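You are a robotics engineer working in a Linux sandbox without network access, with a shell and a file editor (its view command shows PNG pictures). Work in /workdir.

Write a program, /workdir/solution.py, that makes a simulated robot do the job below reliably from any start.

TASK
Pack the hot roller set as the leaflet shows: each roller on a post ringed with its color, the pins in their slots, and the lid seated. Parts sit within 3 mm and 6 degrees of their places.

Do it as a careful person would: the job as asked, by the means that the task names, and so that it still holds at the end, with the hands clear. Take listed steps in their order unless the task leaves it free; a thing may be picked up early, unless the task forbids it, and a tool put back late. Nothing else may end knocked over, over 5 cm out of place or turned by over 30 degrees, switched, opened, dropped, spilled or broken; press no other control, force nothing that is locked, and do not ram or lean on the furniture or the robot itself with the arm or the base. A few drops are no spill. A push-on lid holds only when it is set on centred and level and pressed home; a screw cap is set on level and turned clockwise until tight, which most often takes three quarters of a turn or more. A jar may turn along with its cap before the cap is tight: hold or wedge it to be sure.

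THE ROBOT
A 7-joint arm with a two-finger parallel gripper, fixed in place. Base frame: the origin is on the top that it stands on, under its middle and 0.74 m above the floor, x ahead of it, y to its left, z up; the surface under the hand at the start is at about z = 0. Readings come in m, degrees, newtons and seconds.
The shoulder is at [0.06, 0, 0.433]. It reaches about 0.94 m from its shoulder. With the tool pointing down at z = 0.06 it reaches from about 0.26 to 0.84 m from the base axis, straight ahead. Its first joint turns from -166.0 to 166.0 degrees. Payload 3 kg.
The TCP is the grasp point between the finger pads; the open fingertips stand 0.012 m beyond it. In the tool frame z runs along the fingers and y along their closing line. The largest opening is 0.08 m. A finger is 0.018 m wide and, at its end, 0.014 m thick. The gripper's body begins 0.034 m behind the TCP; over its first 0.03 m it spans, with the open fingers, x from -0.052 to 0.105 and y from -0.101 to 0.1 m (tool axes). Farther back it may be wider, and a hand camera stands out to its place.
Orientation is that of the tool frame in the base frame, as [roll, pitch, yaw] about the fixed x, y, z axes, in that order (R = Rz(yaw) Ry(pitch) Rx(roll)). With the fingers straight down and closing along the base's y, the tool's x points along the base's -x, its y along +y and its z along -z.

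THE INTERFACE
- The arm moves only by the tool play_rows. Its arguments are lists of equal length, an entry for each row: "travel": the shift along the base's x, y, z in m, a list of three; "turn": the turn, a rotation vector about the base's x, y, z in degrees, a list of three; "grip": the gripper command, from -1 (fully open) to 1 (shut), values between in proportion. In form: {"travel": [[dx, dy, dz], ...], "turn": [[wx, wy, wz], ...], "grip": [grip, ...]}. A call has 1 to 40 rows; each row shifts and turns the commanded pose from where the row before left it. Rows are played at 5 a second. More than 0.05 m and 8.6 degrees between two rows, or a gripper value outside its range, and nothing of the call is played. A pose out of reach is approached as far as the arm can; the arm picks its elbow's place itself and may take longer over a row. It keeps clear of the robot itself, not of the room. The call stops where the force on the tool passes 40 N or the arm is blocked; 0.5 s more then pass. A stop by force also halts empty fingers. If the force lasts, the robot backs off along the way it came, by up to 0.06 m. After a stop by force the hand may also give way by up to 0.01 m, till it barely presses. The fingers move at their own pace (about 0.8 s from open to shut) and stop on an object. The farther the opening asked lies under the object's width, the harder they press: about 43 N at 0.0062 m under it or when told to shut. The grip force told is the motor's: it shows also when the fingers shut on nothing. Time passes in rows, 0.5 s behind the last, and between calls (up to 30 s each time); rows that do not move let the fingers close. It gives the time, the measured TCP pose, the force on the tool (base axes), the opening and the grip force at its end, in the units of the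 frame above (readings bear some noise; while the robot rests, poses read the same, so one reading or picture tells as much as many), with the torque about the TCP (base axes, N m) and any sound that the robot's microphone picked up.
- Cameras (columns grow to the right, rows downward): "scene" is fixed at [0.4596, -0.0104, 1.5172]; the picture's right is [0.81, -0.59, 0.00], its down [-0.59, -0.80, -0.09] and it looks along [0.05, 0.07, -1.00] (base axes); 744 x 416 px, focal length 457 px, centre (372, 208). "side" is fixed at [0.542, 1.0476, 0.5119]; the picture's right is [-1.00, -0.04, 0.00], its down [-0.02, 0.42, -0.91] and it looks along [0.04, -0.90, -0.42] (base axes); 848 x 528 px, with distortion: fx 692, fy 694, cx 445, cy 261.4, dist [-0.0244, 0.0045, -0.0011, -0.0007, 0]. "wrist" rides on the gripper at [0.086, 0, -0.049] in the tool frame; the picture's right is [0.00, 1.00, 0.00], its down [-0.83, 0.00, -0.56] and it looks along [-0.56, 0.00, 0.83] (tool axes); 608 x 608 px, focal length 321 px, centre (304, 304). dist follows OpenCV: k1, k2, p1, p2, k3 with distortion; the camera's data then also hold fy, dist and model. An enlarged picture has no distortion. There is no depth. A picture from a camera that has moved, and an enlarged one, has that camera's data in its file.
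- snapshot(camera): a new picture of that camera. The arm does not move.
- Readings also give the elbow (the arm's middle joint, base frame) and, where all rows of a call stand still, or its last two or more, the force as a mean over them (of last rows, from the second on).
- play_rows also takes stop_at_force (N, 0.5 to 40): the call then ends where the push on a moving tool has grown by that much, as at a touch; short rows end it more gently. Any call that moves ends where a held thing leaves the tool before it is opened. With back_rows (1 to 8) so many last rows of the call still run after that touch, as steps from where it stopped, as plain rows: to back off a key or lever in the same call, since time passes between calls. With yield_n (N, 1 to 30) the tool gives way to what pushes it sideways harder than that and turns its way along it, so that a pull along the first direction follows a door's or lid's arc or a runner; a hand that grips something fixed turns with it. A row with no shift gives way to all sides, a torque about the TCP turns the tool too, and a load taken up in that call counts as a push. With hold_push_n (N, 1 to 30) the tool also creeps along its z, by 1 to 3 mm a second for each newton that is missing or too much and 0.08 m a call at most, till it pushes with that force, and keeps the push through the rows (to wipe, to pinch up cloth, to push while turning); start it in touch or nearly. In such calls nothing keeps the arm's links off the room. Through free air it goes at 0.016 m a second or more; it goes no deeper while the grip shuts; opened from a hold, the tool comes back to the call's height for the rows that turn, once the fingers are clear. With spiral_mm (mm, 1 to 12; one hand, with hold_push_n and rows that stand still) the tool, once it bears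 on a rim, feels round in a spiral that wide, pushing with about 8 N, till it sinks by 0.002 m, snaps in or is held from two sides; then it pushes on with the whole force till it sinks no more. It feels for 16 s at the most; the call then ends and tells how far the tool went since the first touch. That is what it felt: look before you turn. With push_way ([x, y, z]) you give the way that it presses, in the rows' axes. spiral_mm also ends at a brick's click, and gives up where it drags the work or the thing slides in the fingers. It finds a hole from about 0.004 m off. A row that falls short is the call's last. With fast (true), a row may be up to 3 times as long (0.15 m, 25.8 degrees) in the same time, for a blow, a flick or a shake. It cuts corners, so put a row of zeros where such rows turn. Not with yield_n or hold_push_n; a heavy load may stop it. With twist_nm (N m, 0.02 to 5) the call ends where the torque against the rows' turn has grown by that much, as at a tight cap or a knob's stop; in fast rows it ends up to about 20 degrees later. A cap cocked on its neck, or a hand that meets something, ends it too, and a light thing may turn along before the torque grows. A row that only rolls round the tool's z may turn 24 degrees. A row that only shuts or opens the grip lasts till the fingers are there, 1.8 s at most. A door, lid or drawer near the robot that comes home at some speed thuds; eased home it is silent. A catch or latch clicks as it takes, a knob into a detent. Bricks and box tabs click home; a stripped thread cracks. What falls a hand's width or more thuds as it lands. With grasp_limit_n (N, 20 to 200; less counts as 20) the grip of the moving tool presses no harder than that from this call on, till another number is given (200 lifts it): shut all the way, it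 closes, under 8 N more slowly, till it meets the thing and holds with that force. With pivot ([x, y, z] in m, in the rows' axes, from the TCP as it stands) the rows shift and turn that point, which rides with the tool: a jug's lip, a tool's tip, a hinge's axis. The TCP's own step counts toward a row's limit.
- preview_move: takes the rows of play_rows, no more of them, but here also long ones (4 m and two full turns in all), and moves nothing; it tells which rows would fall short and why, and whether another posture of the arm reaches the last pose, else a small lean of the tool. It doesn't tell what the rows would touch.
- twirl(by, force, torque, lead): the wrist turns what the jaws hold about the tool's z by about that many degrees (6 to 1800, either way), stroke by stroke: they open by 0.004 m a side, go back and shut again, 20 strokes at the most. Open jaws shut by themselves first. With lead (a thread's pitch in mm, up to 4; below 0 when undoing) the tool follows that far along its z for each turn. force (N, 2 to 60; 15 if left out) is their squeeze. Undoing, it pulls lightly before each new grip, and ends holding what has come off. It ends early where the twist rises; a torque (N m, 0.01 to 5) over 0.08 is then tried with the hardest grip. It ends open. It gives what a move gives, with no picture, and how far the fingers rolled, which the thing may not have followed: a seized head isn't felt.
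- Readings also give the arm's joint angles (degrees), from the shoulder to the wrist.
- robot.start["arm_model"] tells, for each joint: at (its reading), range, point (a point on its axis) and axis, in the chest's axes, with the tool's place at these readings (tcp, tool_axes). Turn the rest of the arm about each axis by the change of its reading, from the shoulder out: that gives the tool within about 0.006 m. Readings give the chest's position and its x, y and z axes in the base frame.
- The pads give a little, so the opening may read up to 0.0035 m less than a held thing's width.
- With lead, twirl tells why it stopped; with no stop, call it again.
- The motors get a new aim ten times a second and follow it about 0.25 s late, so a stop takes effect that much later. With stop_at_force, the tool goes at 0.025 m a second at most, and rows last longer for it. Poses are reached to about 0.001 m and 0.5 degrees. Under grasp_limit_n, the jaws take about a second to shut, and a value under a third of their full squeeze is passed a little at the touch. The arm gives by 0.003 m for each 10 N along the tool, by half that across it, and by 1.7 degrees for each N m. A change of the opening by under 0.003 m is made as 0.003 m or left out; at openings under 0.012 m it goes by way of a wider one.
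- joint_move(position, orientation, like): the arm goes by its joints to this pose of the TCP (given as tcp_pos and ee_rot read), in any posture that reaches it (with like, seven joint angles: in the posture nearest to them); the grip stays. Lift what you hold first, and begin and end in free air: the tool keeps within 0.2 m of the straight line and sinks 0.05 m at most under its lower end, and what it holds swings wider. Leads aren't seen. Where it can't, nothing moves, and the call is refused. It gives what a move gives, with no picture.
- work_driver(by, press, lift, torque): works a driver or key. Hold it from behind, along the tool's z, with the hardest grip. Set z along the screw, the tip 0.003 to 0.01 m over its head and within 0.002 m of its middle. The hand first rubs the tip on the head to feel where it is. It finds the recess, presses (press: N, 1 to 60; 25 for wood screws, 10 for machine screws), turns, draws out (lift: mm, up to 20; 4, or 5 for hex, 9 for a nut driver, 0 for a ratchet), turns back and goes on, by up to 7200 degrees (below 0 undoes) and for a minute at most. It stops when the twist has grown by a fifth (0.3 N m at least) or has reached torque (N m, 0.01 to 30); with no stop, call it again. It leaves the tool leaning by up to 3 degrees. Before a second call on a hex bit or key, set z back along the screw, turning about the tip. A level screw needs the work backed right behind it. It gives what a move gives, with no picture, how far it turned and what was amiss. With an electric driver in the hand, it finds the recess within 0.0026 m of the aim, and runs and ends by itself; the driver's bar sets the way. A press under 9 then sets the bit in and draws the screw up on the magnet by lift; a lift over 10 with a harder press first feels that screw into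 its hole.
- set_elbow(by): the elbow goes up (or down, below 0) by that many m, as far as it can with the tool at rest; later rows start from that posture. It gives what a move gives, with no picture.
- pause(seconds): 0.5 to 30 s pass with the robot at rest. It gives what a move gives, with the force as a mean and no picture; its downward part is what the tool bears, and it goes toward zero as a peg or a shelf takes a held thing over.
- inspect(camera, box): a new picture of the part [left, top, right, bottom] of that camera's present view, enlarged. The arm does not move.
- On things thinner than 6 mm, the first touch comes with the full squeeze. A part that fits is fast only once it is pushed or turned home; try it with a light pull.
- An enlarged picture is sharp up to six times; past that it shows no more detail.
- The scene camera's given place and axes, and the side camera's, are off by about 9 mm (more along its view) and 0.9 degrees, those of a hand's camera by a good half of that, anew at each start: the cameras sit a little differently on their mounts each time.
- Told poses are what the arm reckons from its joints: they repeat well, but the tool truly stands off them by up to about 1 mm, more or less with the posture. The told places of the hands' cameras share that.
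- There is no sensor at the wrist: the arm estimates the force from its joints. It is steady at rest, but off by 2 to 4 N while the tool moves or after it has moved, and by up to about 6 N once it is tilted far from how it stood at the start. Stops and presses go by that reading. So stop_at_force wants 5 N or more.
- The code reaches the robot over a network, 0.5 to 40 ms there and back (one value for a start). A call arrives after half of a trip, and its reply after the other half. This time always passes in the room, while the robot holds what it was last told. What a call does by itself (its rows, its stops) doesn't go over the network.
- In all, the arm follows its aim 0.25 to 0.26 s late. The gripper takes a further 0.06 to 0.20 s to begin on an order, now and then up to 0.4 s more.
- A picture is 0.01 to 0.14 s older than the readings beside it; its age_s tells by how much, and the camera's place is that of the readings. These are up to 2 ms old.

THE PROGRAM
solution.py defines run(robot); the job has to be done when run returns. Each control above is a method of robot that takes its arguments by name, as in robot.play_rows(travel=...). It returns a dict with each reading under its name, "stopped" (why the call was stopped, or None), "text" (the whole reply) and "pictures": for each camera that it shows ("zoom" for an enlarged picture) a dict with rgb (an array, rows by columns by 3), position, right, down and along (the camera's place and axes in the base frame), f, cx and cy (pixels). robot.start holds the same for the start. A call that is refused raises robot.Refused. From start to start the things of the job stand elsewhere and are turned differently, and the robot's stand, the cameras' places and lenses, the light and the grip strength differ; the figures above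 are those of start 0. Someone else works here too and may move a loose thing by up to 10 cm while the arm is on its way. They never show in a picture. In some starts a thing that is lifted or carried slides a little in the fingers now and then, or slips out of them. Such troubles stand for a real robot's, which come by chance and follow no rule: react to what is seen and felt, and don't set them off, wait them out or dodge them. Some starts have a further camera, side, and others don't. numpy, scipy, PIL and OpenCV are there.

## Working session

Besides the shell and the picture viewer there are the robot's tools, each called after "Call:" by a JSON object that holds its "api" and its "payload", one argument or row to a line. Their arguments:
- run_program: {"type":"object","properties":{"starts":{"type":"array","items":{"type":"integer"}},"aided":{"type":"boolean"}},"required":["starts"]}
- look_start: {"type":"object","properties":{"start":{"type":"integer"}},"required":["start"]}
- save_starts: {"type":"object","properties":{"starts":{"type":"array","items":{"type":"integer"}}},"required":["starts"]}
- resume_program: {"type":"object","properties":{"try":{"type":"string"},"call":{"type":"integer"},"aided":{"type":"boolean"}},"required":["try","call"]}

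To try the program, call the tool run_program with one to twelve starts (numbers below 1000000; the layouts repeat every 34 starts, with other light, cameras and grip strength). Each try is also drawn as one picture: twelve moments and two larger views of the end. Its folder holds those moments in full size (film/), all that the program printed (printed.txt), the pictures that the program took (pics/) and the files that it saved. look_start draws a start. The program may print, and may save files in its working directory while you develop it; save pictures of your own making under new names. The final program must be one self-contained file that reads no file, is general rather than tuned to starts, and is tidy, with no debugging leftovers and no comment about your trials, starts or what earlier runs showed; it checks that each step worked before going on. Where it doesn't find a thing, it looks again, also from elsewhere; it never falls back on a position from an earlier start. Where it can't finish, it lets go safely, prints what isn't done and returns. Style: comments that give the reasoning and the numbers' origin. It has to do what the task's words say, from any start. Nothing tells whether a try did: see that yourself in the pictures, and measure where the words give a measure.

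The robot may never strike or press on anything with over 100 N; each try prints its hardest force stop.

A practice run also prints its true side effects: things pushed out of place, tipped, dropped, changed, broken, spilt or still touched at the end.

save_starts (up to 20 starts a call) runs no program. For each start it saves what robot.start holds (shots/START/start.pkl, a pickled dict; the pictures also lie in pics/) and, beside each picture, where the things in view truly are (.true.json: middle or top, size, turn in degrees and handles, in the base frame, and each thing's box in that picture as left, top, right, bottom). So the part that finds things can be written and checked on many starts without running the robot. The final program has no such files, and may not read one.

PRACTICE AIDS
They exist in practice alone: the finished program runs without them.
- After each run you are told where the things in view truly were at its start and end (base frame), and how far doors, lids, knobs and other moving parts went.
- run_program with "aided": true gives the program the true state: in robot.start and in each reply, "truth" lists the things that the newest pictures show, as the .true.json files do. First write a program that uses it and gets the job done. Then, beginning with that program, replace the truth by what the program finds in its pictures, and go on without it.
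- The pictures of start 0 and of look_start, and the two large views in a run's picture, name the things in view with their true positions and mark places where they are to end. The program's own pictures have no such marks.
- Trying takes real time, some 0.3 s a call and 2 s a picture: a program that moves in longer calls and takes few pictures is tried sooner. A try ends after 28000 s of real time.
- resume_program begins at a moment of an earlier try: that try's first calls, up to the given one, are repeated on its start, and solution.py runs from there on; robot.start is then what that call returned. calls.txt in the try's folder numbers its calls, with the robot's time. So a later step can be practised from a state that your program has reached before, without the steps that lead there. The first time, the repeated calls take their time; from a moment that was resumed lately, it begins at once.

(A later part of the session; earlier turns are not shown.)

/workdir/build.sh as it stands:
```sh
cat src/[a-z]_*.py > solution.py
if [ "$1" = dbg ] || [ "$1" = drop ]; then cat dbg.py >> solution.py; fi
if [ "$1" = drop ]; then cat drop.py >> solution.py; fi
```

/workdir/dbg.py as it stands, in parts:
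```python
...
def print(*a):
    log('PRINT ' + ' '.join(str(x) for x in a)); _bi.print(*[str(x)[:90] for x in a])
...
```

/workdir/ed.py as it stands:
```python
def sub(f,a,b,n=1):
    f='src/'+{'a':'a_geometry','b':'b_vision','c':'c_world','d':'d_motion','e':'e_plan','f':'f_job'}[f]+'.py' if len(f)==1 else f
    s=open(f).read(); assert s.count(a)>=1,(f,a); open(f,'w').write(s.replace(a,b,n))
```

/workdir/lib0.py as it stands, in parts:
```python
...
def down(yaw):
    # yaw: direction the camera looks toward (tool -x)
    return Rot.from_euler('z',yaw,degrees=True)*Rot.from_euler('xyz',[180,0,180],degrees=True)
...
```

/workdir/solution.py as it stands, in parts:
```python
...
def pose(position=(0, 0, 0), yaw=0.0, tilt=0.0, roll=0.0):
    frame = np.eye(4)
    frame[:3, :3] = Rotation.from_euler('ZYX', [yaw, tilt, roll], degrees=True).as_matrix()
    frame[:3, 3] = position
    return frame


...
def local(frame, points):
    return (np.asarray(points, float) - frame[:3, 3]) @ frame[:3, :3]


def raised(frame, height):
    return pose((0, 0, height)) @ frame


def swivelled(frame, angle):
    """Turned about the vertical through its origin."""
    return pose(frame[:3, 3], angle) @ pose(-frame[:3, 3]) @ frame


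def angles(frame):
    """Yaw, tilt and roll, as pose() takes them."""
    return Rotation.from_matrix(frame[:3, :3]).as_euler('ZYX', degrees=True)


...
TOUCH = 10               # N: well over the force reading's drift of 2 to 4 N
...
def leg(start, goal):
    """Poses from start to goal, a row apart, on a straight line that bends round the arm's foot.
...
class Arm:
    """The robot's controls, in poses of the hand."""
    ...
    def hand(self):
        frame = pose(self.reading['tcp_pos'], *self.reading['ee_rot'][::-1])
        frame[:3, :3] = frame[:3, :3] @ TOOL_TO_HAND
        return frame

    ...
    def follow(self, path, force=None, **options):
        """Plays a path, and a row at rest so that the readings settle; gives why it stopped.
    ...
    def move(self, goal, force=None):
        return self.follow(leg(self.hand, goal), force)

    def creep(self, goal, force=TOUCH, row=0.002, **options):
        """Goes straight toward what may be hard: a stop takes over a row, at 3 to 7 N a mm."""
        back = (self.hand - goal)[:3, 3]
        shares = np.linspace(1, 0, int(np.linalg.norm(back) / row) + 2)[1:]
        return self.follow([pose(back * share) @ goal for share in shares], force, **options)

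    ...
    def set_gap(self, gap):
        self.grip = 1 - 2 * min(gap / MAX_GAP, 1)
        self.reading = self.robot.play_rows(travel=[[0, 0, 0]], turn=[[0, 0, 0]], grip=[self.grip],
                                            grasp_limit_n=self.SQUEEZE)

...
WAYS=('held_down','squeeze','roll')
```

```bash
cd /workdir
cat > cling3.py <<'E'


def run(robot):
    arm = Arm(robot); top = arm.hand; arm.grip = 1
    seat = raised(top, 0.0985 - top[2, 3])
    arm.follow(leg(arm.hand, raised(seat, 0.0045)), TOUCH); arm.set_gap(0.046)
    rng = np.random.default_rng(1)
    for mode, count in (('above', 40), ('press', 60)):
        gaps = []
        for k in range(count):
            at = raised(swivelled(seat, rng.uniform(-8, 8)), rng.uniform(-0.002, 0.001))
            arm.move(at); arm.set_gap(0); g = arm.gap
            arm.move(raised(at, 0.014))
            end = -0.004 if mode == 'press' else 0.003
            arm.follow([raised(at, z) for z in np.linspace(end + 0.011, end, 9)], TOUCH)
            gaps.append((g, arm.gap))
            arm.set_gap(0.046)
            arm.move(raised(at, 0.035)); arm.set_gap(0.03)
            if arm.gap > 0.034:
                print(mode, 'STUCK in cycle', k, gaps[-3:])
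                arm.creep(at); arm.set_gap(0.046)
                return
            arm.set_gap(0.05)
        print(mode, count, 'all free; gaps', np.min(gaps), np.max(gaps))
E
cat good_065.py cling3.py > solution.py
```

```text
(no output)
```

Call:
{"api": "resume_program", "payload": {
  "try": "065_start240",
  "call": 75
}}

```text
start 240: the program ran to its end; ended at 125 s after 11 calls; force stops 0; side effects: hr jumbo is still touched; picture: runs/073_start240/film.png
truly, at the start (base frame, m): roller heater middle [0.272, 0.189, 0.046], turned -94.0 degrees; jumbo roller middle [0.167, -0.252, 0.031], turned -147.0 degrees; jumbo roller middle [0.329, -0.335, 0.031], turned 145.0 degrees; jumbo roller middle [0.354, -0.047, 0.031], turned -169.0 degrees; jumbo roller middle [0.449, 0.07, 0.031], turned -179.0 degrees; large roller middle [0.371, -0.14, 0.031], turned 111.0 degrees; large roller middle [0.446, -0.023, 0.031], turned -68.0 degrees; large roller middle [0.127, 0.247, 0.031], turned -125.0 degrees; small roller middle [0.435, -0.169, 0.031], turned 90.0 degrees; small roller middle [0.485, -0.232, 0.031], turned 112.0 degrees; roller pin middle [0.289, 0.426, 0.035], turned -97.0 degrees; roller pin middle [0.319, 0.422, 0.035], turned -97.0 degrees; roller pin middle [0.349, 0.419, 0.035], turned -97.0 degrees; roller pin middle [0.375, 0.415, 0.035], turned -97.0 degrees; roller pin middle [0.405, 0.412, 0.035], turned -97.0 degrees; roller lid middle [0.401, 0.638, 0.051], turned 125.0 degrees
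truly, at the end (base frame, m): roller heater middle [0.27, 0.189, 0.046], turned -94.0 degrees; jumbo roller middle [0.167, -0.252, 0.031], turned -147.0 degrees; jumbo roller middle [0.305, 0.242, 0.078], turned -115.0 degrees; jumbo roller middle [0.354, -0.047, 0.031], turned -169.0 degrees; jumbo roller middle [0.298, 0.131, 0.077], turned -153.0 degrees; large roller middle [0.371, -0.14, 0.031], turned 111.0 degrees; large roller middle [0.446, -0.023, 0.031], turned -68.0 degrees; large roller middle [0.127, 0.247, 0.031], turned -125.0 degrees; small roller middle [0.435, -0.169, 0.031], turned 90.0 degrees; small roller middle [0.485, -0.232, 0.031], turned 112.0 degrees; roller pin middle [0.289, 0.426, 0.035], turned -97.0 degrees; roller pin middle [0.319, 0.422, 0.035], turned -97.0 degrees; roller pin middle [0.349, 0.419, 0.035], turned -97.0 degrees; roller pin middle [0.375, 0.415, 0.035], turned -97.0 degrees; roller pin middle [0.405, 0.412, 0.035], turned -97.0 degrees; roller lid middle [0.401, 0.638, 0.051], turned 125.0 degrees
above STUCK in cycle 0 [(0.0392, 0.0392)]
```

```bash
cd /workdir
cat > cling4.py <<'E'


def run(robot):
    arm = Arm(robot); top = arm.hand; arm.grip = 1
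    crown = raised(top, 0.108 - top[2, 3])
    arm.follow(leg(arm.hand, raised(crown, -0.005)), TOUCH); arm.set_gap(0.046)
    def stuck():
        arm.move(raised(crown, 0.025)); arm.set_gap(0.03)
        return arm.gap > 0.034
    print('first release', 'STUCK' if stuck() else 'free')
    for force, depth, yaws in TRIALS:
        arm.SQUEEZE = force; gaps = []
        for yaw in yaws:
            at = raised(swivelled(crown, yaw), -depth / 1000)
            arm.set_gap(0.05); arm.move(raised(at, 0.012)); arm.creep(at, row=0.004); arm.set_gap(0); gaps.append(arm.gap)
            arm.move(raised(at, 0.012)); arm.follow([raised(at, z) for z in np.linspace(0.011, 0.002, 6)], TOUCH)
            arm.set_gap(0.046)
            if stuck():
                print(force, depth, yaw, gaps, 'STUCK')
                arm.move(raised(at, 0.012)); arm.creep(at); arm.set_gap(0.046)
                return
        print(force, depth, gaps, 'free')
E
cat good_065.py cling4.py > solution.py; echo "TRIALS=[(30,d,(0.2,0,-0.5)) for d in (18,16,14,13,12,11,10,9,8,7,6,5,4)]" >> solution.py
```

```text
(no output)
```

Call:
{"api": "resume_program", "payload": {
  "try": "065_start240",
  "call": 75
}}

```text
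start 240: the program ran to its end; ended at 126 s after 16 calls; force stops 1, the hardest at 40 N; side effects: hr jumbo is still touched; picture: runs/074_start240/film.png
truly, at the start (base frame, m): roller heater middle [0.272, 0.189, 0.046], turned -94.0 degrees; jumbo roller middle [0.167, -0.252, 0.031], turned -147.0 degrees; jumbo roller middle [0.329, -0.335, 0.031], turned 145.0 degrees; jumbo roller middle [0.354, -0.047, 0.031], turned -169.0 degrees; jumbo roller middle [0.449, 0.07, 0.031], turned -179.0 degrees; large roller middle [0.371, -0.14, 0.031], turned 111.0 degrees; large roller middle [0.446, -0.023, 0.031], turned -68.0 degrees; large roller middle [0.127, 0.247, 0.031], turned -125.0 degrees; small roller middle [0.435, -0.169, 0.031], turned 90.0 degrees; small roller middle [0.485, -0.232, 0.031], turned 112.0 degrees; roller pin middle [0.289, 0.426, 0.035], turned -97.0 degrees; roller pin middle [0.319, 0.422, 0.035], turned -97.0 degrees; roller pin middle [0.349, 0.419, 0.035], turned -97.0 degrees; roller pin middle [0.375, 0.415, 0.035], turned -97.0 degrees; roller pin middle [0.405, 0.412, 0.035], turned -97.0 degrees; roller lid middle [0.401, 0.638, 0.051], turned 125.0 degrees
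truly, at the end (base frame, m): roller heater middle [0.271, 0.189, 0.046], turned -94.0 degrees; jumbo roller middle [0.167, -0.252, 0.031], turned -147.0 degrees; jumbo roller middle [0.306, 0.242, 0.078], turned -115.0 degrees; jumbo roller middle [0.354, -0.047, 0.031], turned -169.0 degrees; jumbo roller middle [0.299, 0.132, 0.077], turned -153.0 degrees; large roller middle [0.371, -0.14, 0.031], turned 111.0 degrees; large roller middle [0.446, -0.023, 0.031], turned -68.0 degrees; large roller middle [0.127, 0.247, 0.031], turned -125.0 degrees; small roller middle [0.435, -0.169, 0.031], turned 90.0 degrees; small roller middle [0.485, -0.232, 0.031], turned 112.0 degrees; roller pin middle [0.289, 0.426, 0.035], turned -97.0 degrees; roller pin middle [0.319, 0.422, 0.035], turned -97.0 degrees; roller pin middle [0.349, 0.419, 0.035], turned -97.0 degrees; roller pin middle [0.375, 0.415, 0.035], turned -97.0 degrees; roller pin middle [0.405, 0.412, 0.035], turned -97.0 degrees; roller lid middle [0.401, 0.638, 0.051], turned 125.0 degrees
first release STUCK
30 18 0.2 [0.0388] STUCK
```

```bash
cd /workdir
cat > peel3.py <<'E'


def run(robot):
    arm = Arm(robot); down = arm.hand; arm.grip = 1
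    def tell(tag):
        r = arm.reading
        print('  ', tag, np.round(local(down, r['tcp_pos']) * 1000, 1), 'gap', r['finger_gap'], 'F', np.round(np.array(r['wrist_force']) @ down[:3, :3], 1), bool(r.get('stopped')))
    def sideways():
        arm.set_gap(0.046); tell('open')
        arm.creep(raised(down, -0.006), 25, 0.001); tell('pressed')
        for x in (0.004, 0.004, -0.008, -0.004, -0.004, 0.008):
            arm.creep(arm.hand @ pose((x, 0, 0)), 25, 0.001, hold_push_n=20, push_way=[0, 0, -1]); tell(x)
    for way in WAYS:
        locals()[way]()
        arm.move(raised(down, 0.035), 25); arm.set_gap(0)
        print(way, 'STUCK' if arm.gap > 0.002 else 'free')
        if arm.gap < 0.002: break
        arm.creep(down)
E
cat good_065.py peel3.py > solution.py; echo "WAYS=('sideways',)" >> solution.py
```

```text
(no output)
```

Call:
{"api": "resume_program", "payload": {
  "try": "065_start240",
  "call": 77
}}

```text
start 240: the program ran to its end; ended at 133 s after 11 calls; force stops 0; side effects: hr jumbo is still touched; picture: runs/075_start240/film.png
truly, at the start (base frame, m): roller heater middle [0.272, 0.189, 0.046], turned -94.0 degrees; jumbo roller middle [0.167, -0.252, 0.031], turned -147.0 degrees; jumbo roller middle [0.329, -0.335, 0.031], turned 145.0 degrees; jumbo roller middle [0.354, -0.047, 0.031], turned -169.0 degrees; jumbo roller middle [0.449, 0.07, 0.031], turned -179.0 degrees; large roller middle [0.371, -0.14, 0.031], turned 111.0 degrees; large roller middle [0.446, -0.023, 0.031], turned -68.0 degrees; large roller middle [0.127, 0.247, 0.031], turned -125.0 degrees; small roller middle [0.435, -0.169, 0.031], turned 90.0 degrees; small roller middle [0.485, -0.232, 0.031], turned 112.0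 degrees; roller pin middle [0.289, 0.426, 0.035], turned -97.0 degrees; roller pin middle [0.319, 0.422, 0.035], turned -97.0 degrees; roller pin middle [0.349, 0.419, 0.035], turned -97.0 degrees; roller pin middle [0.375, 0.415, 0.035], turned -97.0 degrees; roller pin middle [0.405, 0.412, 0.035], turned -97.0 degrees; roller lid middle [0.401, 0.638, 0.051], turned 125.0 degrees
truly, at the end (base frame, m): roller heater middle [0.271, 0.189, 0.046], turned -94.0 degrees; jumbo roller middle [0.167, -0.252, 0.031], turned -147.0 degrees; jumbo roller middle [0.307, 0.241, 0.077], turned -115.0 degrees; jumbo roller middle [0.354, -0.047, 0.031], turned -169.0 degrees; jumbo roller middle [0.299, 0.131, 0.077], turned -153.0 degrees; large roller middle [0.371, -0.14, 0.031], turned 111.0 degrees; large roller middle [0.446, -0.023, 0.031], turned -68.0 degrees; large roller middle [0.127, 0.247, 0.031], turned -125.0 degrees; small roller middle [0.435, -0.169, 0.031], turned 90.0 degrees; small roller middle [0.485, -0.232, 0.031], turned 112.0 degrees; roller pin middle [0.289, 0.426, 0.035], turned -97.0 degrees; roller pin middle [0.319, 0.422, 0.035], turned -97.0 degrees; roller pin middle [0.349, 0.419, 0.035], turned -97.0 degrees; roller pin middle [0.375, 0.415, 0.035], turned -97.0 degrees; roller pin middle [0.405, 0.412, 0.035], turned -97.0 degrees; roller lid middle [0.401, 0.638, 0.051], turned 125.0 degrees
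   open [ 0.2 -1.1  0.6] gap 0.0451 F [ 3.2 -0.3 -1.8] False
   pressed [ 0.3 -0.8 -0.3] gap 0.0444 F [ 2.5 -3.8 15.9] False
   0.004 [ 1.  -0.6 -0.4] gap 0.0448 F [-9.5 -2.7 19.8] False
   0.004 [ 1.3 -0.7 -0.4] gap 0.0444 F [-17.8  -4.5  22.2] False
   -0.008 [ 0.8 -0.2 -0.4] gap 0.0444 F [ 0.9 -4.3 19.2] False
   -0.004 [ 0.  -0.7 -0.5] gap 0.0448 F [11.4 -3.5 19.4] False
   -0.004 [-0.2 -1.  -0.4] gap 0.0451 F [20.7 -1.9 19.3] False
   0.008 [ 0.4 -0.5 -0.5] gap 0.0451 F [ 0.9 -2.6 19.7] False
sideways STUCK
```

```bash
cd /workdir
cat > peel4.py <<'E'


def run(robot):
    arm = Arm(robot); down = arm.hand; arm.grip = 1
    def tell(tag):
        r = arm.reading
        print('  ', tag, np.round(local(down, r['tcp_pos']) * 1000, 1), 'tilt %.1f' % angles(arm.hand)[1], 'gap', r['finger_gap'], 'F', np.round(np.array(r['wrist_force']) @ down[:3, :3], 1),
              'T', np.round(np.array(r['torque']) @ down[:3, :3], 2), bool(r.get('stopped')))
    arm.set_gap(0.046); tell('open')
    arm.creep(raised(down, -0.005), 20, 0.001); tell('pressed')
    for goal in (5, 10, 15, 0, -8, -15, 0):
        now = angles(arm.hand)[1]
        path = [raised(down, arm.hand[2, 3] - down[2, 3]) @ pose(tilt=t) for t in np.linspace(now, goal, int(abs(goal - now)) + 2)[1:]]
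        arm.follow(path, 20, hold_push_n=15, push_way=[0, 0, -1]); tell(goal)
    arm.move(raised(down, 0.035), 25); arm.set_gap(0)
    print('STUCK' if arm.gap > 0.002 else 'free')
E
cat good_065.py peel4.py > solution.py
```

```text
(no output)
```

Call:
{"api": "resume_program", "payload": {
  "try": "065_start240",
  "call": 77
}}

```text
start 240: the program ran to its end; ended at 129 s after 11 calls; force stops 0; side effects: hr jumbo is still touched; picture: runs/076_start240/film.png
truly, at the start (base frame, m): roller heater middle [0.272, 0.189, 0.046], turned -94.0 degrees; jumbo roller middle [0.167, -0.252, 0.031], turned -147.0 degrees; jumbo roller middle [0.329, -0.335, 0.031], turned 145.0 degrees; jumbo roller middle [0.354, -0.047, 0.031], turned -169.0 degrees; jumbo roller middle [0.449, 0.07, 0.031], turned -179.0 degrees; large roller middle [0.371, -0.14, 0.031], turned 111.0 degrees; large roller middle [0.446, -0.023, 0.031], turned -68.0 degrees; large roller middle [0.127, 0.247, 0.031], turned -125.0 degrees; small roller middle [0.435, -0.169, 0.031], turned 90.0 degrees; small roller middle [0.485, -0.232, 0.031], turned 112.0 degrees; roller pin middle [0.289, 0.426, 0.035], turned -97.0 degrees; roller pin middle [0.319, 0.422, 0.035], turned -97.0 degrees; roller pin middle [0.349, 0.419, 0.035], turned -97.0 degrees; roller pin middle [0.375, 0.415, 0.035], turned -97.0 degrees; roller pin middle [0.405, 0.412, 0.035], turned -97.0 degrees; roller lid middle [0.401, 0.638, 0.051], turned 125.0 degrees
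truly, at the end (base frame, m): roller heater middle [0.271, 0.189, 0.046], turned -94.0 degrees; jumbo roller middle [0.167, -0.252, 0.031], turned -147.0 degrees; jumbo roller middle [0.307, 0.241, 0.108], turned -115.0 degrees; jumbo roller middle [0.354, -0.047, 0.031], turned -169.0 degrees; jumbo roller middle [0.299, 0.132, 0.077], turned -154.0 degrees; large roller middle [0.371, -0.14, 0.031], turned 111.0 degrees; large roller middle [0.446, -0.023, 0.031], turned -68.0 degrees; large roller middle [0.127, 0.247, 0.031], turned -125.0 degrees; small roller middle [0.435, -0.169, 0.031], turned 90.0 degrees; small roller middle [0.485, -0.232, 0.031], turned 112.0 degrees; roller pin middle [0.289, 0.426, 0.035], turned -97.0 degrees; roller pin middle [0.319, 0.422, 0.035], turned -97.0 degrees; roller pin middle [0.349, 0.419, 0.035], turned -97.0 degrees; roller pin middle [0.375, 0.415, 0.035], turned -97.0 degrees; roller pin middle [0.405, 0.412, 0.035], turned -97.0 degrees; roller lid middle [0.401, 0.638, 0.051], turned 125.0 degrees
   open [ 0.2 -1.1  0.6] tilt 0.1 gap 0.0451 F [ 3.2 -0.3 -1.8] T [-0.18 -0.06  0.22] False
   pressed [ 0.3 -0.9 -0.3] tilt -0.6 gap 0.0448 F [ 3.2 -3.2 12.9] T [ 0.23 -0.04  0.31] False
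   5 [ 1.2 -0.8  0.2] tilt 2.2 gap 0.0441 F [-0.1 -7.  16.6] T [ 0.43 -1.3   0.19] False
   10 [ 4.7 -0.5  3. ] tilt 5.4 gap 0.0444 F [ 4.9 -4.9 14.9] T [ 0.1  -3.71 -0.08] False
   15 [0.6 0.7 4.1] tilt 3.2 gap 0.0455 F [-5.4  0.1  2.8] T [ 0.14 -1.8   0.27] True
   0 [0.6 0.7 0.5] tilt 2.0 gap 0.0458 F [-0.1  1.6  2.1] T [-0.05 -0.05  0.14] True
   -8 [-0.2  0.2  0.1] tilt 0.9 gap 0.0458 F [-5.   4.1 13.5] T [ 0.22 -0.27  0.15] True
   -15 [-1.4  0.9  0. ] tilt -3.0 gap 0.0458 F [-2.7  1.2  4.5] T [ 0.01 -0.03  0.16] True
   0 [ 0.1  0.4 -0.2] tilt -0.7 gap 0.0462 F [-2.3  3.5 15.5] T [0.17 0.06 0.03] False
STUCK
```

```bash
cd /workdir && PYTHONPATH=/workdir python3 - <<'E'
from ed import sub
sub('f', "# A part that clings to an opening finger drags the heater along; this undoes it.",
         "# A part that clings to a finger drags the heater along, so its seat is led back.")
sub('f', "# A part may cling to one pad. While its seat holds it, a lean of the hand peels it off.",
         "# A part may cling to one pad. While its seat holds it, a lean may peel it off.")
E
sh build.sh && python3 -m py_compile solution.py && cp solution.py cand_077.py && diff good_065.py solution.py; awk 'length>100' solution.py | wc -l; grep -c "^def run" solution.py
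```

```text
2069c2069
<         clings = False
---
>         first = None                         # the hand's pose when it first let go
2081c2081,2088
<             elif self.let_go(clings):
---
>                 continue
>             clings = first is not None
>             if not clings:
>                 first = arm.hand
>             elif apart(first, arm.hand) < 0.015:
>                 # A part that clings to a finger drags the heater along, so its seat is led back.
>                 self.check_hold(arm.creep(first))
>             if self.let_go(clings):
2083,2084d2089
<             else:
<                 clings = True
2091c2096
<         # A part may cling to one pad. While its seat holds it, a lean of the hand peels it off.
---
>         # A part may cling to one pad. While its seat holds it, a lean may peel it off.
0
1
```

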